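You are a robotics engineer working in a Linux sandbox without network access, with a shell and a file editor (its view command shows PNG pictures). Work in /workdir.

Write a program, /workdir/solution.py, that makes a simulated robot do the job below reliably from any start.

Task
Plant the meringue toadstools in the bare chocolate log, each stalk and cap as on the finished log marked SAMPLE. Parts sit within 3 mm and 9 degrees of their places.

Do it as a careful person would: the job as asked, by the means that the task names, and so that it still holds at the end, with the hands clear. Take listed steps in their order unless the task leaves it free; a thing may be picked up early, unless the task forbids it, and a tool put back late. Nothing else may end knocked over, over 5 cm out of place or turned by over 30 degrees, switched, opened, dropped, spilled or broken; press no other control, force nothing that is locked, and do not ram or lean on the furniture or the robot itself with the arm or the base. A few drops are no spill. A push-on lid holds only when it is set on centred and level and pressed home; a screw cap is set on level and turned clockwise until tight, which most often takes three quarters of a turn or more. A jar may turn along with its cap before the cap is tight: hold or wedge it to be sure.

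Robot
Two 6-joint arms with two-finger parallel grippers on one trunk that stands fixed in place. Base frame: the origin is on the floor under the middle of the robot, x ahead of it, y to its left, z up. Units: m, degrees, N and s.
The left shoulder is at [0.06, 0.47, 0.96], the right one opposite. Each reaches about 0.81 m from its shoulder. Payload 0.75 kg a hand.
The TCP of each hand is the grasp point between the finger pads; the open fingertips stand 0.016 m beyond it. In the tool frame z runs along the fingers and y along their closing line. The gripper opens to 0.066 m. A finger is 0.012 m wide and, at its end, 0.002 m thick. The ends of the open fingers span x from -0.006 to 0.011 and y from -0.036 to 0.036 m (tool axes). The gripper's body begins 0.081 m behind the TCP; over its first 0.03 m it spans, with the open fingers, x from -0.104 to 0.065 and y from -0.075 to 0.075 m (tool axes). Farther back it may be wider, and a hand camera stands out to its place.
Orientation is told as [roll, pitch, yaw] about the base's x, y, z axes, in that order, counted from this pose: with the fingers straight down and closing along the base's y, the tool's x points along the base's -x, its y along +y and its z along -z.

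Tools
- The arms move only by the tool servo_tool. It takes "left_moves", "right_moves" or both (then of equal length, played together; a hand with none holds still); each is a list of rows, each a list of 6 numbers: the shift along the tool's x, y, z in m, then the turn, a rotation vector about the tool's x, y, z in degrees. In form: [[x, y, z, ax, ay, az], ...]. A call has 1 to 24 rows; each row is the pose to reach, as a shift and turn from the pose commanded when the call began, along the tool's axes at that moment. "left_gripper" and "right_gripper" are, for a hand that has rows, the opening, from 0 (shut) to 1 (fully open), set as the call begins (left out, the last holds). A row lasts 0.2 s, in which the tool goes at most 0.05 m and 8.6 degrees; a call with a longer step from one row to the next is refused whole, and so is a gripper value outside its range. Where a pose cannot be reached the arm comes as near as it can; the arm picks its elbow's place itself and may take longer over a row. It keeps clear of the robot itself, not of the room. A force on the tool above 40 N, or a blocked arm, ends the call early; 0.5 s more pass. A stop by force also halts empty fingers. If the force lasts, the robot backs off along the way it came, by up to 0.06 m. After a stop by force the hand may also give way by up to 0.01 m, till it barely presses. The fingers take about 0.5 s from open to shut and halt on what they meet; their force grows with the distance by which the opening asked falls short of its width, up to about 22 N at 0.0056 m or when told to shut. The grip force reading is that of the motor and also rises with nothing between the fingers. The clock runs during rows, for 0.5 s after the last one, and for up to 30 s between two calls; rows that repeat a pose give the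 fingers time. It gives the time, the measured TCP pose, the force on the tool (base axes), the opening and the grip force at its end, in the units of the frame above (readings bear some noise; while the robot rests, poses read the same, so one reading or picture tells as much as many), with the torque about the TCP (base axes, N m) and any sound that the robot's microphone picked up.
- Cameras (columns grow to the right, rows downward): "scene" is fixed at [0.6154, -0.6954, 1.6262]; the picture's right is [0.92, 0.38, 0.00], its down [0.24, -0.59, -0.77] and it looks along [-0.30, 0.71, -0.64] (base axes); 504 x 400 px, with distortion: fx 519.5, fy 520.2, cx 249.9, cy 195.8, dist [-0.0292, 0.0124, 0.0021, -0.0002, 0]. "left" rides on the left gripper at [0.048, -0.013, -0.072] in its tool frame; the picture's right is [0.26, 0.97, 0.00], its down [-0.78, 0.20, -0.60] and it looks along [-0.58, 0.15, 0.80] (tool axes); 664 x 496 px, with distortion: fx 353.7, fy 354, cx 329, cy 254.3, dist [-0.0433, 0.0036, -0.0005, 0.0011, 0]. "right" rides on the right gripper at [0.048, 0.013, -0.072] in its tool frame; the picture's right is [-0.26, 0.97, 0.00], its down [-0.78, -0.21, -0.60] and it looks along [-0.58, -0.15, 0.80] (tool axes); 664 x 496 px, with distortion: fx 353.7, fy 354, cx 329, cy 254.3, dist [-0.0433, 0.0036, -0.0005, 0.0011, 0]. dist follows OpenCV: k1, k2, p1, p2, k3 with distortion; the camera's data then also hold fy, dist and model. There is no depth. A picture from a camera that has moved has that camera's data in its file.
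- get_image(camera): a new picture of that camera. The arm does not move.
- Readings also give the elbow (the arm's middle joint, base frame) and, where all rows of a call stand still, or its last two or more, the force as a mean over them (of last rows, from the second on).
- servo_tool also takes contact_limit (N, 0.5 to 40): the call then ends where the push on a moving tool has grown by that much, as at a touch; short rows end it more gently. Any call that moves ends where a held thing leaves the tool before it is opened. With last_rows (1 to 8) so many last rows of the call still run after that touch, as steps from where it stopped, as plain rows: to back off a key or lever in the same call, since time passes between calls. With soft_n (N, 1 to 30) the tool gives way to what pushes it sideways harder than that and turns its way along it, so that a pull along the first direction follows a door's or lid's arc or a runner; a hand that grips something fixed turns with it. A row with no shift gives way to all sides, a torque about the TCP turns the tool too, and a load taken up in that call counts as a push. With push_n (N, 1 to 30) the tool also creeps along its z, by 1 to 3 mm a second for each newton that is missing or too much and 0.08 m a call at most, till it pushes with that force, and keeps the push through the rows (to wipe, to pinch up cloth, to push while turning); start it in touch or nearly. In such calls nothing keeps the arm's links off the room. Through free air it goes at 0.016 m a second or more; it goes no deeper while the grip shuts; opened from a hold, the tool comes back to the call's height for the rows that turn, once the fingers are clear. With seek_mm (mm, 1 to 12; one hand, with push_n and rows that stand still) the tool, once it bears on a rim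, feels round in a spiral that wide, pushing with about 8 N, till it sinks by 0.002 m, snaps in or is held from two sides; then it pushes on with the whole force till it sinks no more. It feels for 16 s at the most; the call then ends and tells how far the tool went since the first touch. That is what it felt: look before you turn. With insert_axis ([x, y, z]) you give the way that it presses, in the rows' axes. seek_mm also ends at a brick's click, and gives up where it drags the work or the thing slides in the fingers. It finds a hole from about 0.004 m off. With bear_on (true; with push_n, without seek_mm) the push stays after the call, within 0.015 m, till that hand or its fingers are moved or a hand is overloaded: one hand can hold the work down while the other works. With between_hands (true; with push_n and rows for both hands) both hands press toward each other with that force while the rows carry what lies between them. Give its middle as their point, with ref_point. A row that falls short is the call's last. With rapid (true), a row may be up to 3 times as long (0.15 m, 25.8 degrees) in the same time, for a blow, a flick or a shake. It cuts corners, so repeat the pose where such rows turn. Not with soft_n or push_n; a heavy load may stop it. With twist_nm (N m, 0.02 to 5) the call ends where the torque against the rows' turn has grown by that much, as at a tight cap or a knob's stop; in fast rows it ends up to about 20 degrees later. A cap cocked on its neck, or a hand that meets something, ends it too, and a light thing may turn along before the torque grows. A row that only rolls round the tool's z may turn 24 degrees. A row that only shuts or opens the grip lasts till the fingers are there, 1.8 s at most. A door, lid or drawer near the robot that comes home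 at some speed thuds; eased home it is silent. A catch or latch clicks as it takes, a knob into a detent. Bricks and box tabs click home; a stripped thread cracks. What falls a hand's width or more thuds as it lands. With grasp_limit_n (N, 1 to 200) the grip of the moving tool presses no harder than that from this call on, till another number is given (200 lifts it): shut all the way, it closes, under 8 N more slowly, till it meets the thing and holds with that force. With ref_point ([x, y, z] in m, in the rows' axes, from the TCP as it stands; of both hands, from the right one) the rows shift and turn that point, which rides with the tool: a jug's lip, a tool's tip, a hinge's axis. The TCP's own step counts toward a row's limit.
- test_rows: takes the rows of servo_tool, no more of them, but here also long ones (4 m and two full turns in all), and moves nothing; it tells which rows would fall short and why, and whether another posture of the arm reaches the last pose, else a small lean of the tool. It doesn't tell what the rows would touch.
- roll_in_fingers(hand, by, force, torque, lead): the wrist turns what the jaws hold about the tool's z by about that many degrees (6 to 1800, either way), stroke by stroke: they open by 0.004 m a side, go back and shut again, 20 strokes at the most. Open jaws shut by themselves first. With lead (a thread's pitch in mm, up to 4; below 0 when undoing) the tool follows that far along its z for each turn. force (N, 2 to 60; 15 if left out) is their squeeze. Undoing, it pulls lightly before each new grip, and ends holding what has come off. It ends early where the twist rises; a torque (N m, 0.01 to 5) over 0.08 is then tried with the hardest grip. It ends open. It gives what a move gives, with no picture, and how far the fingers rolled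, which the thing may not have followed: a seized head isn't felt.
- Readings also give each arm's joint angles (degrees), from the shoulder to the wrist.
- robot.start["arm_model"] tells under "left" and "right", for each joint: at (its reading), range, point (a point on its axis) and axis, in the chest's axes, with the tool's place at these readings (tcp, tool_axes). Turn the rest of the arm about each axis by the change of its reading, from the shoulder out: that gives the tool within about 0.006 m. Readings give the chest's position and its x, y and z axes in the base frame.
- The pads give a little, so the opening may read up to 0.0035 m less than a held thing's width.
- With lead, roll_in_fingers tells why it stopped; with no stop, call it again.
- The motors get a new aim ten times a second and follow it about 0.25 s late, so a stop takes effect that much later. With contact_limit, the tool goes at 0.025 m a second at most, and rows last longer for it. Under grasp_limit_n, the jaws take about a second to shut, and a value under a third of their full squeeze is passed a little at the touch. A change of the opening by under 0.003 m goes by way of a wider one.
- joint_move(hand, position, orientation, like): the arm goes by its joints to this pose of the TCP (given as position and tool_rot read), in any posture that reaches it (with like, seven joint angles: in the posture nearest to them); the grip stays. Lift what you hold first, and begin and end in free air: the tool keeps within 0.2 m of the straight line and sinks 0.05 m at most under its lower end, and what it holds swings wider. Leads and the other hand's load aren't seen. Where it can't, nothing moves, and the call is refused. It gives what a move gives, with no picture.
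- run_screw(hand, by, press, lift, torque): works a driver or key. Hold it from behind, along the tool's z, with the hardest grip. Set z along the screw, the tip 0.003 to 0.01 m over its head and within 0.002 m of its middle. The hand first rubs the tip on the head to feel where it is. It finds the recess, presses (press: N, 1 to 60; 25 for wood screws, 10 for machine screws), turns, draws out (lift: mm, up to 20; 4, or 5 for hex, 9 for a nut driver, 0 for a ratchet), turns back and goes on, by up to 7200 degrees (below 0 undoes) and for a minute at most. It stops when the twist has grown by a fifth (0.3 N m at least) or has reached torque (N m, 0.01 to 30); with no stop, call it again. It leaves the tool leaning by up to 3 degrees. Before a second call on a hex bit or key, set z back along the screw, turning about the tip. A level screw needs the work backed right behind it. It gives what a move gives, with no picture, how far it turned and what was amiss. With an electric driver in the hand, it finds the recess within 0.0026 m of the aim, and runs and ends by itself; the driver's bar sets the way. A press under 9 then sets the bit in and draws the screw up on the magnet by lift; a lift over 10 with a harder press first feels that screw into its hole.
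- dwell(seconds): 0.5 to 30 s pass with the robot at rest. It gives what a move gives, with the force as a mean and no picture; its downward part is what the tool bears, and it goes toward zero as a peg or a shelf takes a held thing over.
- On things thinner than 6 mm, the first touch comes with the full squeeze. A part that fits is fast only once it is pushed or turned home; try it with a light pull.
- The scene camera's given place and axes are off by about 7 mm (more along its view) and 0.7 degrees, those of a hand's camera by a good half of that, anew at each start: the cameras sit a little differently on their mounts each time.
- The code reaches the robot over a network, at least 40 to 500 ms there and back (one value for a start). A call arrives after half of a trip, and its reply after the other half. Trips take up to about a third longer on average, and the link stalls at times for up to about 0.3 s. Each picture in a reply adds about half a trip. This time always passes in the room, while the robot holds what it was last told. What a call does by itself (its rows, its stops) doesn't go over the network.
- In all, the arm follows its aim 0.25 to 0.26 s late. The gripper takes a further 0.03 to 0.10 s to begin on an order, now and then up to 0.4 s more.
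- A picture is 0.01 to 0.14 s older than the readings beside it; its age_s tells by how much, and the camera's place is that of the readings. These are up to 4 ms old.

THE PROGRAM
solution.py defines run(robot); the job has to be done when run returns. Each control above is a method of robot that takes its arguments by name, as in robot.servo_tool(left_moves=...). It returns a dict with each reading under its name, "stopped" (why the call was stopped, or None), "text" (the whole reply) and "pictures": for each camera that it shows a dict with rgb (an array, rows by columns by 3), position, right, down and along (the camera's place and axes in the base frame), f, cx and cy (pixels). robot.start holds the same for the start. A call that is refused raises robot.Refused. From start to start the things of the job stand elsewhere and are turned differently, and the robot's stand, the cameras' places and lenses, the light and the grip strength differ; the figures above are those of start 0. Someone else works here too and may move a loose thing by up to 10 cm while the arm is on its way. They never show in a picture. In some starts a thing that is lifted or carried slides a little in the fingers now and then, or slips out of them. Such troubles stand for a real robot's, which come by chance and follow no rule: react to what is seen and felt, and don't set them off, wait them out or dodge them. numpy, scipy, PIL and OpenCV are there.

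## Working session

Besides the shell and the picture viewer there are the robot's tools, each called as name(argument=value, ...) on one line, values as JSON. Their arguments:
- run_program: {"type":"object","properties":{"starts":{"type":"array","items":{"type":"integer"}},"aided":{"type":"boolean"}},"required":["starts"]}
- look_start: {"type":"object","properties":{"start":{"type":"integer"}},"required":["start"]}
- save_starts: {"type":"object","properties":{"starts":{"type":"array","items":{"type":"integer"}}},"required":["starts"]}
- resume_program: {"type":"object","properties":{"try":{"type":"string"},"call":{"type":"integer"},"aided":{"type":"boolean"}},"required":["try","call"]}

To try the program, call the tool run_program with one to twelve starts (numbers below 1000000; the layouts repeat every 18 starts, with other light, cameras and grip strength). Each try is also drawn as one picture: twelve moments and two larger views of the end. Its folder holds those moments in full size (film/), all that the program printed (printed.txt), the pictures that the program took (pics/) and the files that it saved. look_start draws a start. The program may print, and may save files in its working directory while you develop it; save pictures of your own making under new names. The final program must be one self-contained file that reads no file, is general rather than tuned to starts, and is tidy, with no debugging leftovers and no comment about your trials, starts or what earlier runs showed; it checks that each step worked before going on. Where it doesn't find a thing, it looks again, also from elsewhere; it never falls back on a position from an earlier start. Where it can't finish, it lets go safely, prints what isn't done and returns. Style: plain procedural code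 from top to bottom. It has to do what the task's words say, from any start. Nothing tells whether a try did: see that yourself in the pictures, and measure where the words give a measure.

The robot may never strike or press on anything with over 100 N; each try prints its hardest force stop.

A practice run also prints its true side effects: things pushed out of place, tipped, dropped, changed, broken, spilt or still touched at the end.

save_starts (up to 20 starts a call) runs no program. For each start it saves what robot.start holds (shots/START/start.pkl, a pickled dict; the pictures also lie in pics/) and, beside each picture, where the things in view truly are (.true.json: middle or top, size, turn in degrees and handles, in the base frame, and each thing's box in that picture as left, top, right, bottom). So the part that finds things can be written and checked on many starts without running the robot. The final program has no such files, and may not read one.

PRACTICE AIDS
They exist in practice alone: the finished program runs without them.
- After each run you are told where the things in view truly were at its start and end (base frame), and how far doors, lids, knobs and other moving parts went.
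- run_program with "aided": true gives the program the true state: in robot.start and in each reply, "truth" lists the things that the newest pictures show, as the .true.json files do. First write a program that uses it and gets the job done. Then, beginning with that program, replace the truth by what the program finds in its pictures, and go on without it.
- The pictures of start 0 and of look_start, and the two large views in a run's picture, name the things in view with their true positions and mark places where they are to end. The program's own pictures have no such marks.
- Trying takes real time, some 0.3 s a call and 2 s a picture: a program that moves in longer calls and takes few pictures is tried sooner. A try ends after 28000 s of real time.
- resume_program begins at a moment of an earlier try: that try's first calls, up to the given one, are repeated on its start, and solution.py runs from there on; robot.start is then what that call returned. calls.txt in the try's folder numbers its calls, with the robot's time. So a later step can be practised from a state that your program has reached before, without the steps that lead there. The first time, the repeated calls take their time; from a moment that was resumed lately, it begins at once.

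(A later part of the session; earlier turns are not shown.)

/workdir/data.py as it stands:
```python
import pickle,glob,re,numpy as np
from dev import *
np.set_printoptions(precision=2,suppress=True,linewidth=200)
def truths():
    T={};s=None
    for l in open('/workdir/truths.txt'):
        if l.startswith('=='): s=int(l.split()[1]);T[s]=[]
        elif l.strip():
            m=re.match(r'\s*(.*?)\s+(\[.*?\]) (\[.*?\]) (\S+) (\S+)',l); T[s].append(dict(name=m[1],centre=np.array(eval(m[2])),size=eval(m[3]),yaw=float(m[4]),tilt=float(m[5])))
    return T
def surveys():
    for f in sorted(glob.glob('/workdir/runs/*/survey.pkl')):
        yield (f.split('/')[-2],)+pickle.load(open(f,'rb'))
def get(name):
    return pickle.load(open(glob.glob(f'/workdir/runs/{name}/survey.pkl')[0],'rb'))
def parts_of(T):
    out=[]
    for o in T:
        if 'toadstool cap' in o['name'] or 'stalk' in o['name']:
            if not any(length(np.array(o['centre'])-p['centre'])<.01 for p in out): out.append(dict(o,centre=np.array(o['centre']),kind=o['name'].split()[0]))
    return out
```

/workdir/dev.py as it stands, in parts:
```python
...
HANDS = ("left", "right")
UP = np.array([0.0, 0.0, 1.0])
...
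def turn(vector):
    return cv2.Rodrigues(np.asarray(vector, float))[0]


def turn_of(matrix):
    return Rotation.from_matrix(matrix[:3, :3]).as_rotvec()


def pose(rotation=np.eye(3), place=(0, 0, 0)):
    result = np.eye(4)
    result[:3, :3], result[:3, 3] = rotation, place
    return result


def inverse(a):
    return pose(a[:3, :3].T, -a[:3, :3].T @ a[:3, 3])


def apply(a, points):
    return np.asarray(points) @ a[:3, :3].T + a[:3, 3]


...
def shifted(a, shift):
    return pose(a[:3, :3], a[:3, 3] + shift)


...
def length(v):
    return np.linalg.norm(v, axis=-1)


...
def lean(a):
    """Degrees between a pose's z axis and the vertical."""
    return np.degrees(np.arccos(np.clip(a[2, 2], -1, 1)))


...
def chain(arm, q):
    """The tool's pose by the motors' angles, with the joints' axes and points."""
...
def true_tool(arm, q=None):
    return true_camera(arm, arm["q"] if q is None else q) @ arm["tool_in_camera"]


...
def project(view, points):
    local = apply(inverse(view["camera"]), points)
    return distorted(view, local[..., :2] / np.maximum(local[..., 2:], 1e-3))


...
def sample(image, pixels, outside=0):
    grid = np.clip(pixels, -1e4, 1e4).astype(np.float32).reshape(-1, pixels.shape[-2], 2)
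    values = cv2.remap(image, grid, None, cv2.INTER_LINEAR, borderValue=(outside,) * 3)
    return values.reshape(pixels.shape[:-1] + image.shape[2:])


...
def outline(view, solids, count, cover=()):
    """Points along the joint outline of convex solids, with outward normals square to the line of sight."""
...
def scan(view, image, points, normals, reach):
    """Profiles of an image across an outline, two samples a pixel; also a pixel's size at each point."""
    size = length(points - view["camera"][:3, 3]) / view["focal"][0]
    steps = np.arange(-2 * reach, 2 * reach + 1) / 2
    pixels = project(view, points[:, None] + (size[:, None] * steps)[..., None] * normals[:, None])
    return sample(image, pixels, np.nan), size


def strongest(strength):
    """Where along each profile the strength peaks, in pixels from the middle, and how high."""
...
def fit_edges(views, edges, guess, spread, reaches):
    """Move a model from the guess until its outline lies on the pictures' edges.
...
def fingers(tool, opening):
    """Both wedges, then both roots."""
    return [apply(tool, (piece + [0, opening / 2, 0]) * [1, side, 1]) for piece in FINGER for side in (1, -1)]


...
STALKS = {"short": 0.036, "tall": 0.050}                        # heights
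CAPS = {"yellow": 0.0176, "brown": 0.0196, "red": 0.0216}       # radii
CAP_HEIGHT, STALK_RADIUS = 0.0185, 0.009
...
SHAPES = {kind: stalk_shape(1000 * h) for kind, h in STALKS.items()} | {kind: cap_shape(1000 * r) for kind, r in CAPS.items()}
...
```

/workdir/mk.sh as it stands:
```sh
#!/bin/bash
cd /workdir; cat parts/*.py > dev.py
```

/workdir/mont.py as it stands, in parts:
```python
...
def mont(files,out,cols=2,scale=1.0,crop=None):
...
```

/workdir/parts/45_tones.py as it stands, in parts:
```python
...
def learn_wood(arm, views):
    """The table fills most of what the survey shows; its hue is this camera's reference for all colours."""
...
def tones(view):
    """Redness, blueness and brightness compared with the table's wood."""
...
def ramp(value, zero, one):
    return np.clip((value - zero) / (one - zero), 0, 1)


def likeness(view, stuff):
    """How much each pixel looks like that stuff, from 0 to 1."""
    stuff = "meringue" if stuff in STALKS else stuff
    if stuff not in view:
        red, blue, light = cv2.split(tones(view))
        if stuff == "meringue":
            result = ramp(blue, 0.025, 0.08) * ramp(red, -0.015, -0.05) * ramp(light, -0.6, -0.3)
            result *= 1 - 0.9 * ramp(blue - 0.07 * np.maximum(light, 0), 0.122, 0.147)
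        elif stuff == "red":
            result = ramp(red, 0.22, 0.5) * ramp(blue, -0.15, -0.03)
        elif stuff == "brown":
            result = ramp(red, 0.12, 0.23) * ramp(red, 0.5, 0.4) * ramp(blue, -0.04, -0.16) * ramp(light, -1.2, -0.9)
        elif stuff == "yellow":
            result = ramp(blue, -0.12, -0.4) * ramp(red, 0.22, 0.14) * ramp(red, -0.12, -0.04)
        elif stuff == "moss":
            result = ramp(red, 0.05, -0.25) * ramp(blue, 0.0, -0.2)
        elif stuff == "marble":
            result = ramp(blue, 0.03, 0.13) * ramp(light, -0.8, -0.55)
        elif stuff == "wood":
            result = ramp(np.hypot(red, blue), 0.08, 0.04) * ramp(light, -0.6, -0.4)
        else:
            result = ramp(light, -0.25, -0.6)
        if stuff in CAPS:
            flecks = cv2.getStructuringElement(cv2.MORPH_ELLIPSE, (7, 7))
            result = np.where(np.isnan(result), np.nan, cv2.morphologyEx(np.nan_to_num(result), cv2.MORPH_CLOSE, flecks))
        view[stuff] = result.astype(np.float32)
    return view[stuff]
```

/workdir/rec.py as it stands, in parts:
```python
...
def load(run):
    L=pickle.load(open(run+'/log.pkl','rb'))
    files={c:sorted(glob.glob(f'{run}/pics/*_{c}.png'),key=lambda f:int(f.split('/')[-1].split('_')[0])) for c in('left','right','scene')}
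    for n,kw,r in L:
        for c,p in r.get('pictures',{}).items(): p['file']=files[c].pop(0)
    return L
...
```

View /workdir/v/a.png

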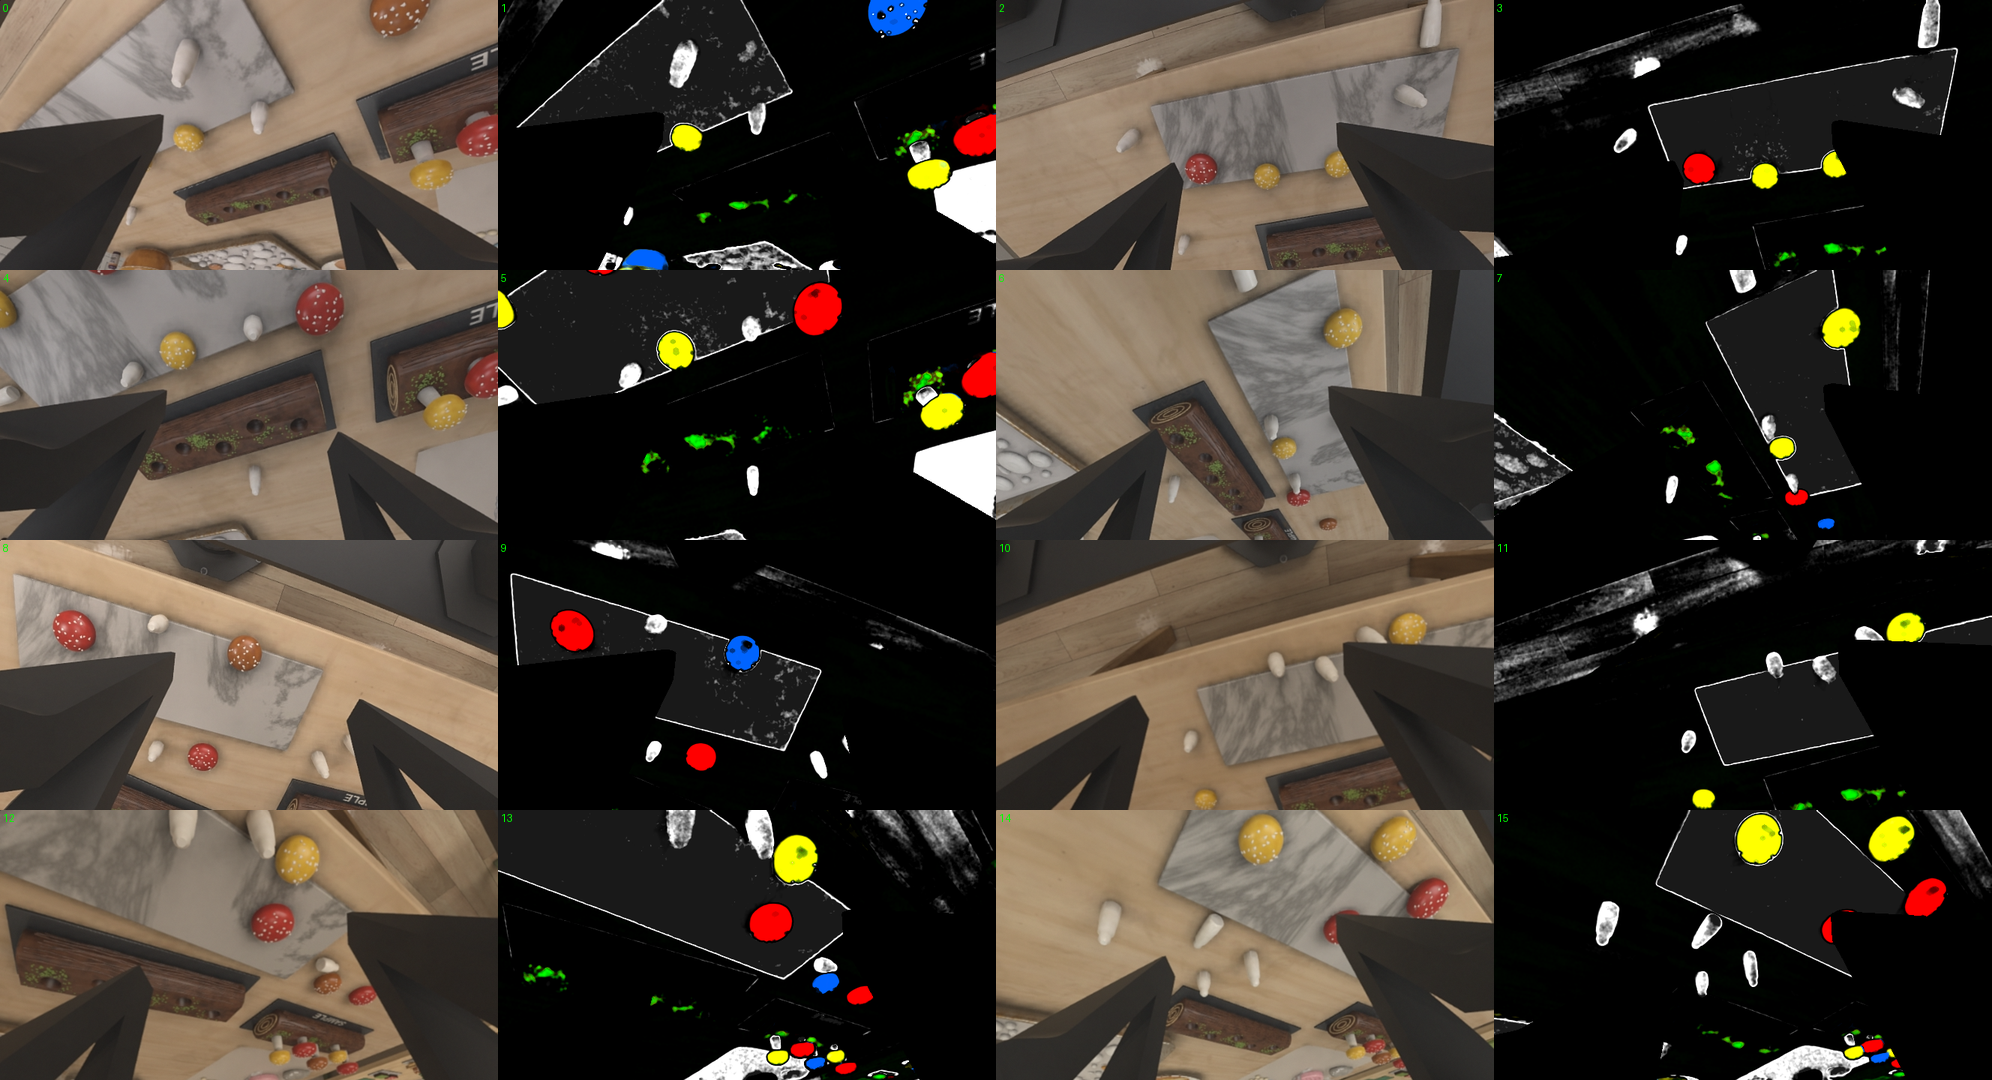

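```bash
cd /workdir; python3 - <<'E'
p='/workdir/parts/45_tones.py'; s=open(p).read()
s=s.replace('''        if stuff == "meringue":
            result = ramp(blue, 0.025, 0.08) * ramp(red, -0.015, -0.05) * ramp(light, -0.6, -0.3)
            result *= 1 - 0.9 * ramp(blue - 0.07 * np.maximum(light, 0), 0.122, 0.147)
''','''        if stuff == "pale":
            result = ramp(blue, 0.02, 0.07) * ramp(red, -0.01, -0.045) * ramp(light, -0.7, -0.4)
        elif stuff == "meringue":
            result = likeness(view, "pale") * (1 - 0.85 * ramp(blue - 0.07 * np.maximum(light, 0), 0.122, 0.147))
''').replace('''        elif stuff == "marble":
            result = ramp(blue, 0.03, 0.13) * ramp(light, -0.8, -0.55)
''','')
s+='''def edge_strength(view, points, normals, reach):
    """How sharply the colour changes across an outline, favouring its middle; also a pixel's size."""
    if "plain" not in view:
        view["plain"] = np.where(np.isnan(tones(view)), np.nan, view["rgb"]).astype(np.float32)
    colours, size = scan(view, view["plain"], points, normals, reach)
    slope = ndimage.gaussian_filter1d(colours, 1.5, axis=1, order=1) / (colours.mean(2, keepdims=True) / 2 + 70)
    strength = np.sqrt((slope ** 2).sum(2) + 24 * slope.var(2))
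    return np.sqrt(strength) * np.exp(-0.3 * np.linspace(-1, 1, strength.shape[1]) ** 2), size


def bordered(view, stuff, inner, outer):
    """An edge finder's helper: edges with that stuff inside and, less firmly, without it outside."""


def from_above(views, stuff, grid, farthest=0.45):
    """What each view shows of that stuff at the grid's points; NaN where it does not see them."""
    layers = [sample(likeness(view, stuff), project(view, grid), np.nan) for view in views]
    return np.array([np.where(length(grid - view["camera"][:3, 3]) < farthest, layer, np.nan)
                     for view, layer in zip(views, layers)])


def mean_seen(values, axis=0, damping=0.01):
    return np.nansum(values, axis) / (np.isfinite(values).sum(axis) + damping)


'''
s=s.replace('''def bordered(view, stuff, inner, outer):
    """An edge finder's helper: edges with that stuff inside and, less firmly, without it outside."""
''','''def stuff_edges(view, stuff, points, normals, reach):
    """Edges across an outline that have that stuff on their inner side and not on the outer one."""
    strength, size = edge_strength(view, points, normals, reach)
    inner = scan(view, likeness(view, "pale" if stuff in STALKS else stuff), points - 2.5 * size[:, None] * normals, normals, reach)[0]
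    outer = scan(view, likeness(view, stuff), points + 2.5 * size[:, None] * normals, normals, reach)[0]
    strength *= (0.1 + inner) * (1 - 0.7 * np.nan_to_num(outer))
    offsets, peak = strongest(strength)
    seen = np.isfinite(strength[:, strength.shape[1] // 2])
    return points[seen], normals[seen], offsets[seen], ramp(peak, 0.04, 0.13)[seen], size[seen]
''')
open(p,'w').write(s)
E
cat > parts/50_logs.py <<'E'
# ---------------------------------------------------------------- logs and board

PLATE, BOARD, LOG = (0.28, 0.11, 0.003), (0.36, 0.125, 0.008), (0.25, 0.076, 0.035)
HOLES = np.array([(0.096 - 0.048 * k, 0.008 * (-1) ** k, LOG[2]) for k in range(5)])
HOLE_RADIUS, HOLE_DEPTH, SOCKET_DEPTH = 0.01025, 0.012, 0.0085
CELL = 0.004
TABLE = np.stack(np.meshgrid(np.arange(0.16, 0.78, CELL), np.arange(-0.62, 0.74, CELL), [0.0], indexing="ij"), -1)[:, :, 0]


def block(size, where):
    corners = np.mgrid[-1:2:2, -1:2:2, 0:3:2].reshape(3, -1).T * size / 2
    return apply(where, corners)


def upright(place, yaw=0.0):
    return pose(turn([0, 0, yaw]), place)


def table_level(points):
    """A first idea of the table's height: most of the well-seen points lie on or just above it."""
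    heights = points[(points[:, 0] > 0.25) & (points[:, 0] < 0.7), 2]
    return np.percentile(heights, 15) - 0.005


def find_slabs(views, stuff, size, level, count):
    """Rough poses of the flat rectangles of that stuff that lie on the table."""
    inner = mean_seen(from_above(views, stuff, TABLE + level * UP))
    outer = mean_seen(from_above(views, "wood", TABLE + level * UP))
    offsets = np.stack(np.meshgrid(*[np.arange(-55, 56) * CELL] * 2, indexing="ij"), -1)
    yaws, scores = np.radians(np.arange(0, 180, 3)), []
    for yaw in yaws:
        beyond = (np.abs(offsets @ turn([0, 0, yaw])[:2, :2]) - np.array(size[:2]) / 2).max(2)
        inside, ring = 1.0 * (beyond < 0), 1.0 * (beyond >= 0) * (beyond < 0.016)
        scores.append(cv2.filter2D(inner - outer, -1, inside / inside.sum(), borderType=cv2.BORDER_CONSTANT)
                      + cv2.filter2D(outer - inner, -1, ring / ring.sum(), borderType=cv2.BORDER_CONSTANT))
    best, score, found = np.argmax(scores, 0), np.max(scores, 0), []
    while len(found) < count and score.max() > 0.8:
        cell = np.unravel_index(score.argmax(), score.shape)
        found.append(upright(TABLE[cell] + level * UP, yaws[best[cell]]))
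        score[(np.abs(apply(inverse(found[-1]), TABLE)[..., :2]) < 0.8 * np.array(size[:2])).all(2)] = 0
    return found


def fit_slab(views, stuff, size, guess, spread=0.005, load=None):
    def edges(view, where, reach):
        cover = [block(load, where)] if load else []
        return stuff_edges(view, stuff, *outline(view, [block(size, where)], 120, cover), reach)

    near = [view for view in views if length(view["camera"][:3, 3] - guess[:3, 3]) < 0.5]
    return fit_edges(near, edges, guess, np.r_[[spread] * 3, 0.002, 0.002, 10 * spread], (16, 10, 6, 4, 3))


def facing(views, log):
    """The log's pose or its half turn, whichever has the holes where the pictures show them."""
    disc = np.array([(r * np.cos(a), r * np.sin(a), 0) for r in (0.003, 0.007) for a in np.arange(8) * np.pi / 4])
    options = [log, log @ upright([0, 0, 0], np.pi)]
    light = [np.nanmean([sample(tones(view)[..., 2].copy(), project(view, apply(option, HOLES[:, None] + disc)), np.nan)
                         for view in views if (view["camera"][2, 3] - log[2, 3]) > 0.5 * length(view["camera"][:3, 3] - log[:3, 3])])
             for option in options]
    print("facing", light)
    return options[np.argmin(light)]


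E
cat > parts/55_parts.py <<'E'
# ---------------------------------------------------------------- parts

def solids(kind, where):
    return [apply(where, piece) for piece in SHAPES[kind]]


def middle(kind, where):
    return apply(where, UP * STALKS.get(kind, CAP_HEIGHT) / 2)


def seeing(views, place, count=5):
    """The nearest views that show the place clear of the fingers."""
    clear = [view for view in views if length(view["camera"][:3, 3] - place) < 0.5
             and np.isfinite(sample(tones(view), project(view, place[None]), np.nan)).all()]
    return sorted(clear, key=lambda view: length(view["camera"][:3, 3] - place))[:count]


def shift_grid(reach, step, heights=(0.0,)):
    steps = np.arange(-round(reach / step), round(reach / step) + 1) * step
    return np.stack(np.meshgrid(steps, steps, heights), -1).reshape(-1, 3)


def best_match(views, kind, guesses, shifts, floor=-np.inf):
    """Of the guessed poses and their shifts, the one whose outline best parts the colour from its surroundings."""
    best = (-np.inf, guesses[0])
    for guess in guesses:
        contrasts = [np.zeros((len(shifts), 0))]
        for view in views:
            points, normals = outline(view, solids(kind, guess), 30)
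            points, normals = points[points[:, 2] > floor], normals[points[:, 2] > floor]
            if len(points):
                deep, inner, outer = (sample(likeness(view, kind), project(view, points + shifts[:, None] + d * normals), np.nan)
                                      for d in (-0.005, -0.002, 0.0025))
                contrasts.append((deep + inner) / 2 - outer)
        score = mean_seen(np.hstack(contrasts), 1, damping=8)
        if score.max() > best[0]:
            best = (score.max(), shifted(guess, shifts[score.argmax()]))
    return best


def fit_part(views, kind, guess, spread, floor=-np.inf):
    def edges(view, where, reach):
        points, normals = outline(view, solids(kind, where), 80)
        return stuff_edges(view, kind, points[points[:, 2] > floor], normals[points[:, 2] > floor], reach)

    nearest = min(length(view["camera"][:3, 3] - guess[:3, 3]) for view in views)
    return fit_edges(views, edges, guess, spread, (int(np.clip(1.5 / nearest, 6, 14)), 6, 4, 3))


def resting_poses(kind, spot):
    """Ways in which a part may rest with its middle over the spot."""
    poses = [upright(spot)]
    if kind in STALKS:
        for yaw in np.radians(np.arange(0, 360, 15)):
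            lying = pose(turn([0, 0, yaw]) @ turn([0, np.radians(93), 0]))
            poses.append(shifted(lying, spot + 0.008 * UP - middle(kind, lying)))
    return poses


def find_parts(views, kinds, level, known=()):
    """Parts of these kinds (all stalks or one colour of cap) on the table or the board, apart from the known ones."""
    layer = mean_seen(from_above(views, kinds[0], TABLE + (level + 0.012) * UP), damping=0.4)
    blobs = ndimage.gaussian_filter(layer, 1) - ndimage.gaussian_filter(layer, 7)
    peaks = np.argwhere((blobs == ndimage.maximum_filter(blobs, 5)) & (blobs > 0.17) & (TABLE[..., 0] < 0.7))
    found = []
    for cell in sorted(map(tuple, peaks), key=lambda cell: -blobs[cell])[:24]:
        spot = TABLE[cell] + level * UP
        near = seeing(views, spot + 0.012 * UP, 4)
        if not near or any(distance_to(part, spot + 0.012 * UP) < 0.004 for part in (*known, *found)):
            continue
        fits = []
        for kind in kinds:
            guess = best_match(near, kind, resting_poses(kind, spot), shift_grid(0.012, 0.004, (0, BOARD[2])))[1]
            score, guess = best_match(near, kind, [guess], shift_grid(0.006, 0.002, (-0.002, 0, 0.002)))
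            if score > 0.2:
                where, _, share = fit_part(near, kind, guess, np.r_[0.004, 0.004, 0.003, [0.15] * 3])
                fits.append({"kind": kind, "pose": where, "score": share + best_match(near, kind, [where], np.zeros((1, 3)))[0], "n": len(near), "share": share})
        best = max(fits, key=lambda fit: fit["score"], default=None)
        if best and best["score"] > 0.6 and all(distance_to(part, middle(best["kind"], best["pose"])) > 0.003 for part in (*known, *found)):
            found.append(best)
    return found


def distance_to(part, points):
    """About how far the points lie outside the part."""
    kind, local = part["kind"], apply(inverse(part["pose"]), points)
    height, side, along = STALKS.get(kind, CAP_HEIGHT), length(local[..., :2]), local[..., 2]
    if kind in STALKS:
        side = side - np.interp(along, [0.012, height - 0.012, height], [STALK_RADIUS, 0.0075, 0.005])
    else:
        side = side - CAPS[kind] * np.interp(along, [0.008, 0.013, height], [1, 0.9, 0.45])
    return box_distance(np.stack([side, np.abs(along - height / 2) - height / 2], -1))


def box_distance(beyond):
    return length(np.maximum(beyond, 0)) + np.minimum(beyond.max(-1), 0)


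E
./mk.sh; cat > an9.py <<'E'
from data import *; from mont import mont; import time,warnings; warnings.simplefilter('ignore')
ims=[]
for name,arms,views,pts,T in surveys():
    t=time.time()
    for h in HANDS: learn_wood(arms[h],[v for v in views if v['arm']['hand']==h])
    lv=table_level(pts); logs=[fit_slab(views,'dark',PLATE,g,load=LOG) for g in find_slabs(views,'dark',PLATE,lv,2)]
    boards=[fit_slab(views,'pale',BOARD,g) for g in find_slabs(views,'pale',BOARD,lv,1)]
    print(name,round(lv,4),time.time()-t)
    for l,c,sh in logs+boards: print('  ',l[:3,3]*1000,np.degrees(turn_of(l)),round(sh,2))
    lv=np.mean([l[0][2,3] for l in logs]); bare=min((l[0] for l in logs),key=lambda l:l[1,3]); bare=facing(views,bare); print(np.degrees(turn_of(bare)),[o['yaw'] for o in T if 'bare' in o['name']][:1])
    G=np.stack(np.meshgrid(np.arange(-.15,.15,.0005),np.arange(-.06,.06,.0005),[LOG[2]]),-1)[:,:,0]
    S=np.array([np.where((length(apply(bare,G)-v['camera'][:3,3])<.33)[...,None]&np.isfinite(sample(tones(v),project(v,apply(bare,G)),np.nan)),sample(v['rgb'],project(v,apply(bare,G))),np.nan) for v in views]); o=np.clip(np.nan_to_num(np.nanmean(S,0))*1.8,0,255).astype('uint8')
    for hx in HOLES: cv2.circle(o,(int((hx[0]+.15)/.0005),int((hx[1]+.06)/.0005)),24,(0,100,255))
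    ims.append(o)
    t=time.time(); F=[p for k in (list(STALKS),['red'],['brown'],['yellow']) for p in find_parts(views,k,lv)]; TP=parts_of(T)
    for p in F:
        c=middle(p['kind'],p['pose']); o=min(TP,key=lambda o:length(o['centre']-c)); ok=length(o['centre']-c)<.015 and o['kind']==p['kind']; o['hit']=o.get('hit',0)+ok
        if not ok or p['score']<1.3 or abs(lean(p['pose'])-o['tilt'])>4: print('    ',p['kind'],c,'score %.2f share %.2f n %d lean %.0f/%.0f'%(p['score'],p['share'],p['n'],lean(p['pose']),o['tilt']),'' if ok else 'FALSE')
    print('   missed',[(o['kind'],o['centre']) for o in TP if not o.get('hit')],len(TP),time.time()-t)
mont(ims,'v/a.png',3,1)
E
python3 an9.py
```

```text
009_start10 0.9011 7.191527366638184
   [532.33 -75.57 902.68] [-0.02  0.01 90.05] 0.97
   [499.05 239.62 902.24] [-0.09  0.03 89.84] 0.95
   [ 329.05 -126.24  901.49] [ 0.1  -0.09 87.19] 0.73
facing [np.float32(-0.6852376), np.float32(-1.0310425)]
[ -0.01  -0.02 -89.95] [-90.0]
     tall [0.25 0.55 0.93] score 0.93 share 0.51 n 1 lean 8/0 FALSE
     short [0.63 0.46 0.91] score 0.95 share 0.48 n 4 lean 96/0 FALSE
     short [0.34 0.56 0.92] score 0.80 share 0.44 n 1 lean 4/0 FALSE
     tall [ 0.2  -0.17  0.94] score 0.71 share 0.43 n 1 lean 1/0 FALSE
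     tall [0.63 0.2  0.91] score 0.81 share 0.43 n 4 lean 94/0 FALSE
     tall [0.66 0.47 0.91] score 0.85 share 0.43 n 3 lean 94/0 FALSE
     tall [0.63 0.32 0.91] score 0.84 share 0.43 n 4 lean 95/0 FALSE
     tall [0.63 0.36 0.91] score 0.74 share 0.38 n 4 lean 94/0 FALSE
     brown [ 0.66 -0.52  0.92] score 0.74 share 0.45 n 2 lean 14/0 FALSE
     yellow [ 0.38 -0.18  0.92] score 1.88 share 0.97 n 4 lean 4/0 
   missed [] 10 21.74191904067993
009_start2 0.8984 5.8795485496521
   [546.6  107.79 895.04] [ 0.11  0.08 89.76] 0.99
   [557.9  438.92 895.19] [ 0.08 -0.01 89.72] 1.0
   [390.26  88.86 895.41] [ 0.08  0.19 89.68] 0.7
facing [np.float32(-0.6897147), np.float32(-0.9826283)]
[ -0.08   0.11 -90.24] [-90.0]
     short [ 0.66 -0.46  0.9 ] score 1.09 share 0.60 n 4 lean 97/94 FALSE
     short [0.69 0.37 0.9 ] score 0.98 share 0.52 n 4 lean 100/0 FALSE
     tall [0.69 0.56 0.9 ] score 0.75 share 0.41 n 2 lean 98/0 FALSE
     short [ 0.7  -0.46  0.91] score 1.03 share 0.64 n 3 lean 94/94 FALSE
     tall [0.26 0.56 0.93] score 0.78 share 0.47 n 1 lean 6/0 FALSE
     short [0.22 0.12 0.9 ] score 0.74 share 0.37 n 1 lean 95/0 FALSE
     tall [0.69 0.49 0.9 ] score 0.70 share 0.37 n 2 lean 96/0 FALSE
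     tall [0.69 0.44 0.9 ] score 0.92 share 0.50 n 4 lean 96/0 FALSE
     tall [ 0.2  -0.21  0.92] score 0.86 share 0.51 n 1 lean 2/94 FALSE
     red [0.57 0.39 0.92] score 0.64 share 0.37 n 4 lean 13/0 FALSE
     red [0.6  0.56 0.92] score 1.07 share 0.64 n 1 lean 10/0 FALSE
     brown [0.61 0.44 0.91] score 0.65 share 0.35 n 3 lean 12/0 FALSE
     yellow [0.58 0.49 0.92] score 0.68 share 0.36 n 4 lean 12/0 FALSE
   missed [] 10 19.48652744293213
009_start3 0.9035 6.336113691329956
   [575.18  95.64 902.44] [-0.02  0.03 75.41] 1.0
   [496.62 437.96 902.31] [-0.01  0.03 89.96] 0.99
   [331.08  88.69 900.48] [-0.14  0.04 90.02] 0.77
facing [np.float32(-0.9956418), np.float32(-0.69357425)]
[-0.02  0.03 75.41] [75.0]
     short [ 0.59 -0.47  0.91] score 0.84 share 0.48 n 4 lean 88/0 FALSE
     short [0.63 0.37 0.91] score 1.00 share 0.52 n 4 lean 98/0 FALSE
     short [ 0.63 -0.46  0.92] score 0.90 share 0.56 n 3 lean 92/0 FALSE
     short [0.64 0.66 0.92] score 0.90 share 0.51 n 1 lean 91/0 FALSE
     tall [ 0.22 -0.25  0.94] score 0.65 share 0.35 n 3 lean 3/0 FALSE
     short [ 0.23 -0.51  0.91] score 0.75 share 0.50 n 1 lean 92/0 FALSE
     tall [0.63 0.43 0.91] score 0.84 share 0.44 n 3 lean 96/0 FALSE
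     tall [0.63 0.57 0.91] score 0.92 share 0.49 n 2 lean 93/0 FALSE
     tall [0.18 0.59 0.92] score 0.63 share 0.42 n 1 lean 90/0 FALSE
     red [0.56 0.56 0.92] score 0.67 share 0.41 n 2 lean 8/0 FALSE
     brown [ 0.65 -0.34  0.91] score 0.89 share 0.52 n 4 lean 17/0 FALSE
     yellow [0.52 0.5  0.93] score 0.77 share 0.46 n 2 lean 8/0 FALSE
   missed [] 10 19.009155988693237
009_start4 0.9023 5.725584268569946
   [560.83 -89.19 900.74] [  0.05   0.11 119.67] 0.98
   [498.89 293.98 900.07] [ 0.    0.05 90.59] 1.0
   [343.64 -41.27 898.89] [-0.05  0.   90.81] 0.71
facing [np.float32(-0.69341415), np.float32(-0.9693609)]
[ -0.09   0.05 -60.33] [-61.0]
     short [ 0.64 -0.6   0.91] score 1.12 share 0.64 n 2 lean 95/0 FALSE
     tall [ 0.21 -0.15  0.93] score 0.99 share 0.62 n 1 lean 3/16 FALSE
     short [0.63 0.52 0.91] score 0.87 share 0.45 n 2 lean 92/0 FALSE
     tall [0.64 0.24 0.91] score 0.85 share 0.44 n 4 lean 92/0 FALSE
     tall [0.71 0.52 0.91] score 0.76 share 0.43 n 1 lean 92/0 FALSE
     tall [0.63 0.45 0.91] score 0.88 share 0.45 n 4 lean 100/0 FALSE
     tall [0.63 0.36 0.91] score 0.84 share 0.43 n 4 lean 101/0 FALSE
     tall [0.71 0.22 0.9 ] score 0.66 share 0.34 n 3 lean 100/0 FALSE
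     tall [0.62 0.32 0.92] score 0.74 share 0.39 n 2 lean 95/0 FALSE
     tall [ 0.2  -0.5   0.91] score 0.90 share 0.61 n 1 lean 94/0 FALSE
     short [0.19 0.56 0.91] score 0.61 share 0.34 n 1 lean 93/0 FALSE
     short [ 0.4  -0.2   0.91] score 0.81 share 0.64 n 4 lean 91/0 FALSE
     red [0.5  0.22 0.92] score 0.65 share 0.38 n 4 lean 6/0 FALSE
     brown [ 0.68 -0.45  0.92] score 0.84 share 0.51 n 4 lean 10/0 FALSE
     brown [ 0.66 -0.49  0.92] score 0.63 share 0.40 n 2 lean 13/0 FALSE
   missed [] 10 18.70201826095581
009_start5 0.8966 5.75028133392334
   [527.78 -38.99 897.73] [ 0.13  0.06 95.24] 0.98
   [544.23 296.59 897.66] [ 0.02  0.05 90.44] 0.99
   [380.84 -55.63 896.66] [ 0.08 -0.02 90.42] 0.78
facing [np.float32(-0.6700511), np.float32(-0.974417)]
[ -0.06   0.13 -84.76] [-85.0]
     tall [ 0.25 -0.52  0.92] score 1.05 share 0.67 n 1 lean 4/0 FALSE
     tall [0.68 0.24 0.9 ] score 0.75 share 0.39 n 4 lean 91/0 FALSE
     short [0.26 0.56 0.92] score 0.96 share 0.60 n 1 lean 4/0 FALSE
     short [0.67 0.52 0.91] score 0.92 share 0.53 n 1 lean 94/0 FALSE
     tall [ 0.22 -0.14  0.92] score 0.68 share 0.42 n 1 lean 3/0 FALSE
     tall [0.69 0.52 0.92] score 0.91 share 0.51 n 1 lean 88/0 FALSE
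     short [ 0.66 -0.61  0.91] score 0.89 share 0.62 n 1 lean 96/0 FALSE
     tall [0.67 0.48 0.91] score 0.82 share 0.44 n 3 lean 93/0 FALSE
     short [ 0.26 -0.52  0.91] score 0.78 share 0.42 n 1 lean 92/0 FALSE
     short [ 0.21 -0.47  0.92] score 0.63 share 0.35 n 1 lean 95/0 FALSE
     tall [0.68 0.39 0.9 ] score 0.78 share 0.41 n 4 lean 93/0 FALSE
     tall [0.68 0.36 0.9 ] score 0.75 share 0.39 n 4 lean 93/0 FALSE
     tall [ 0.31 -0.05  0.91] score 0.98 share 0.54 n 4 lean 93/0 FALSE
     tall [0.22 0.1  0.91] score 0.61 share 0.37 n 1 lean 92/20 FALSE
     red [0.57 0.25 0.91] score 0.96 share 0.55 n 2 lean 20/0 FALSE
     brown [0.61 0.31 0.91] score 0.78 share 0.44 n 2 lean 5/0 FALSE
     brown [ 0.71 -0.48  0.91] score 0.90 share 0.54 n 1 lean 8/0 FALSE
     yellow [0.31 0.01 0.91] score 1.89 share 0.98 n 4 lean 16/20 
     yellow [ 0.5  -0.29  0.91] score 1.85 share 0.95 n 4 lean 4/0 
     yellow [0.56 0.36 0.92] score 0.70 share 0.39 n 4 lean 15/0 FALSE
   missed [] 10 16.788702249526978
009_start8 0.8992 6.032661199569702
   [609.21 132.4  896.55] [ 0.05  0.04 83.42] 0.99
   [501.98 441.88 896.63] [ 0.05 -0.   89.81] 0.99
   [335.11  91.47 896.32] [-0.07  0.1  89.86] 0.86
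facing [np.float32(-0.96195936), np.float32(-0.65052074)]
[ 0.05  0.04 83.42] [84.0]
     tall [ 0.3  -0.13  0.91] score 1.19 share 0.68 n 3 lean 92/90 FALSE
     tall [0.63 0.62 0.91] score 0.72 share 0.41 n 1 lean 94/0 FALSE
     tall [0.64 0.38 0.9 ] score 0.92 share 0.47 n 4 lean 94/0 FALSE
     short [ 0.6  -0.47  0.91] score 0.80 share 0.50 n 4 lean 93/0 FALSE
     short [ 0.24 -0.51  0.92] score 0.62 share 0.41 n 2 lean 92/90 FALSE
     tall [ 0.64 -0.46  0.91] score 0.78 share 0.53 n 3 lean 93/0 FALSE
     tall [0.64 0.56 0.9 ] score 0.73 share 0.39 n 2 lean 98/0 FALSE
     tall [0.63 0.5  0.91] score 0.81 share 0.42 n 3 lean 103/0 FALSE
     short [0.63 0.45 0.9 ] score 0.75 share 0.39 n 4 lean 96/0 FALSE
     tall [0.18 0.59 0.92] score 0.71 share 0.48 n 1 lean 7/0 FALSE
     red [0.54 0.56 0.92] score 0.71 share 0.42 n 2 lean 14/0 FALSE
     brown [ 0.67 -0.35  0.9 ] score 0.64 share 0.38 n 4 lean 10/0 FALSE
     brown [ 0.68 -0.32  0.9 ] score 0.81 share 0.49 n 1 lean 12/0 FALSE
     yellow [0.52 0.5  0.92] score 0.77 share 0.44 n 2 lean 3/0 FALSE
   missed [('short', array([ 0.31, -0.12,  0.91]))] 10 19.266260147094727
```

View /workdir/v/a.png

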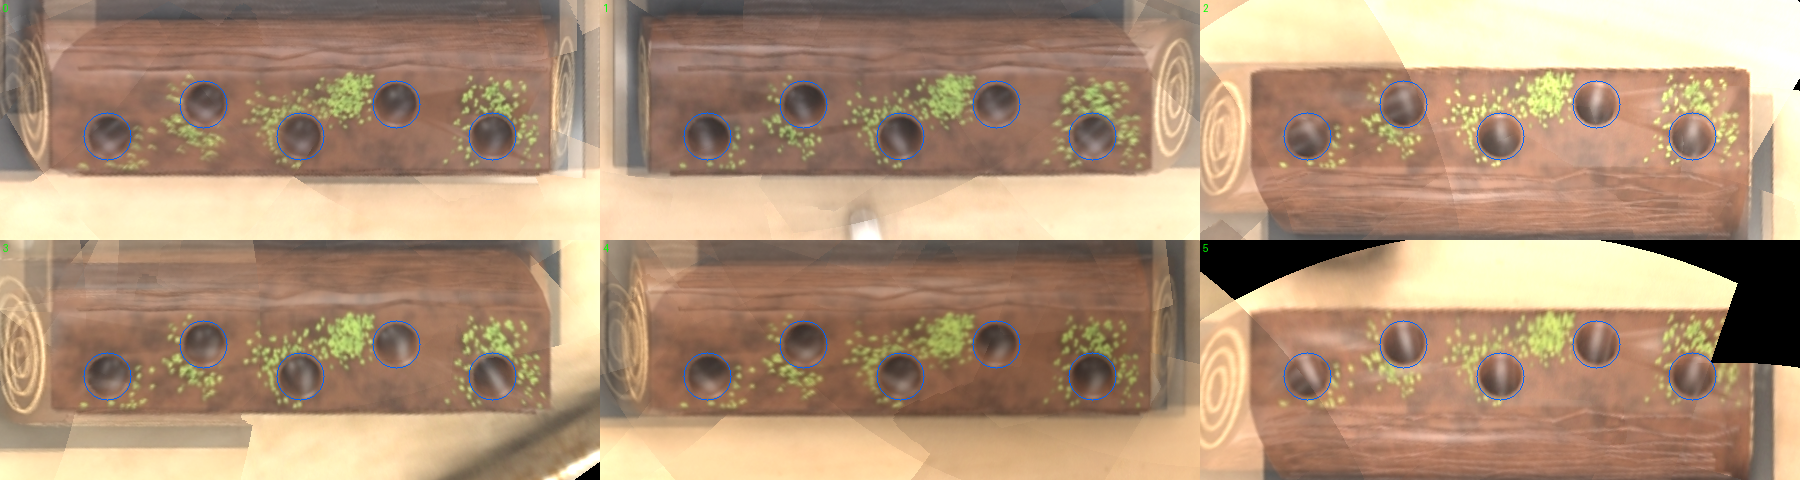

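```bash
cd /workdir; cat >> data.py <<'E'
def draw(v,kind,where,half=60,scale=2.5,extra=()):
    im=v['rgb'].copy(); c=project(v,middle(kind,where)); M=np.array([[scale,0,scale*(half-c[0])],[0,scale,scale*(half-c[1])]])
    im=cv2.warpAffine(im,M,(int(2*half*scale),)*2,flags=cv2.INTER_CUBIC)
    for (k,w),col in zip([(kind,where),*extra],[(0,0,255),(0,200,0),(255,0,255),(0,255,255)]):
        for p in project(v,outline(v,solids(k,w),60)[0]): cv2.circle(im,tuple(np.int32(np.round(M@np.r_[p,1]))),1,col,-1)
    return im
E
cat > an9.py <<'E'
from data import *; from mont import mont; import time,warnings; warnings.simplefilter('ignore')
arms,views,pts,T=get('009_start8'); ims=[]
for h in HANDS: learn_wood(arms[h],[v for v in views if v['arm']['hand']==h])
spot=np.array([.304,-.124,.8966]); near=seeing(views,spot+.012*UP,4)
for kind in STALKS:
    s,g=best_match(near, kind, resting_poses(kind, spot), shift_grid(0.016, 0.004, (0, BOARD[2])))
    w,_,sh=fit_part(near,kind,g,np.r_[0.004, 0.004, 0.003, [0.15] * 3]); print(s,sh,middle(kind,g),middle(kind,w))
    ims+=[draw(v,kind,w,extra=[(kind,g)]) for v in near]+[draw(dict(v,rgb=np.uint8(np.nan_to_num(likeness(v,kind))[...,None]*[255]*3)[...,:3].copy() if 0 else np.dstack([np.uint8(255*np.nan_to_num(likeness(v,kind)))]*3)),kind,w) for v in near]
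mont(ims,'v/a.png',6,1)
E
python3 an9.py
```

```text
0.48836496757233844 0.6037027850066872 [ 0.31 -0.12  0.9 ] [ 0.31 -0.12  0.91]
0.3930568891539149 0.592814371257485 [ 0.31 -0.12  0.9 ] [ 0.31 -0.13  0.91]
```

View /workdir/v/a.png

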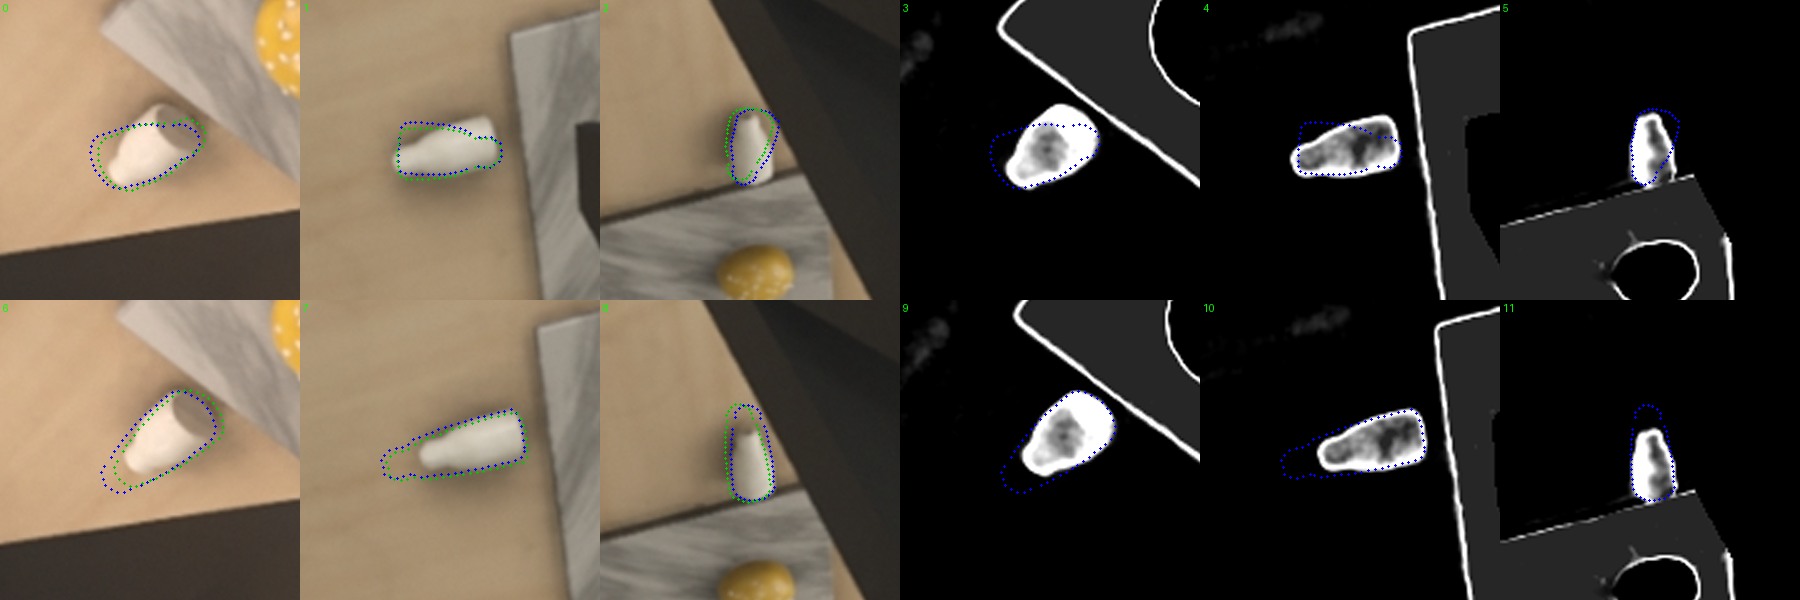

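```bash
cd /workdir; cat > an9.py <<'E'
from data import *; from mont import mont
V,_=pickle.load(open('v/V8.pkl','rb')); L=V[0]['arm']; R=V[10]['arm']
np.set_printoptions(precision=4)
for a in (L,R):
    t,ax,p=chain(a,np.zeros(6)); print(t,ax,p-a['shoulder'],np.degrees(a['range']),sep='\n')
boxes=[((-0.03,-0.078,-0.111),(0.028,0.078,-0.081)),((0.038,-0.028,-0.096),(0.067,0.002,-0.066)),((-0.106,-0.03,-0.155),(-0.045,0.03,-0.095)),((-0.035,-0.03,-0.22),(0.03,0.03,-0.11))]
ims=[]
for k in (58,59,60):
    v=V[k]; tool=true_tool(L,v['other']); im=np.clip(255*(v['rgb']/255.)**0.55*1.25,0,255).astype('uint8'); im=cv2.resize(im,None,fx=2.5,fy=2.5,interpolation=cv2.INTER_CUBIC)
    for s,col in zip(fingers(tool,.066)+[apply(tool,np.array(np.meshgrid(*zip(*b))).reshape(3,-1).T) for b in boxes],[(255,0,0)]*4+[(0,160,0),(0,0,255),(255,0,255),(0,160,160)]):
        cv2.polylines(im,[cv2.convexHull(np.int32((project(v,s)+.5)*2.5))],True,col)
    ims.append(im[475:,750:1400])
mont(ims,'v/a.png',3,1)
E
python3 an9.py
```

```text
[[ 1.      0.0009 -0.0008  0.1196]
 [-0.0009  1.     -0.      0.4699]
 [ 0.0008  0.      1.      1.7598]
 [ 0.      0.      0.      1.    ]]
[[ 0.  0. -1.]
 [ 0.  1.  0.]
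 [ 0.  1.  0.]
 [-0.  0. -1.]
 [-0.  1. -0.]
 [-0.  0. -1.]]
[[ 0.      0.     -0.048 ]
 [ 0.      0.      0.    ]
 [ 0.0595 -0.      0.3   ]
 [ 0.0597 -0.      0.5001]
 [ 0.0596 -0.      0.6   ]
 [ 0.0596 -0.      0.7047]]
[[-175.  175.]
 [-104.   70.]
 [   2.  178.]
 [-175.  175.]
 [-105.  126.]
 [-175.  175.]]
[[ 1.     -0.0009 -0.0007  0.1196]
 [ 0.0009  1.     -0.0001 -0.4701]
 [ 0.0007  0.0001  1.      1.7596]
 [ 0.      0.      0.      1.    ]]
[[ 0.      0.      1.    ]
 [ 0.      1.      0.    ]
 [ 0.      1.     -0.    ]
 [ 0.0001 -0.      1.    ]
 [-0.      1.      0.    ]
 [ 0.0001 -0.      1.    ]]
[[ 0.      0.     -0.0481]
 [ 0.      0.      0.    ]
 [ 0.0596 -0.      0.3   ]
 [ 0.0595  0.      0.5   ]
 [ 0.0596 -0.0001  0.5999]
 [ 0.0596 -0.      0.7046]]
[[-175.  175.]
 [-104.   70.]
 [   2.  178.]
 [-175.  175.]
 [-105.  126.]
 [-175.  175.]]
```

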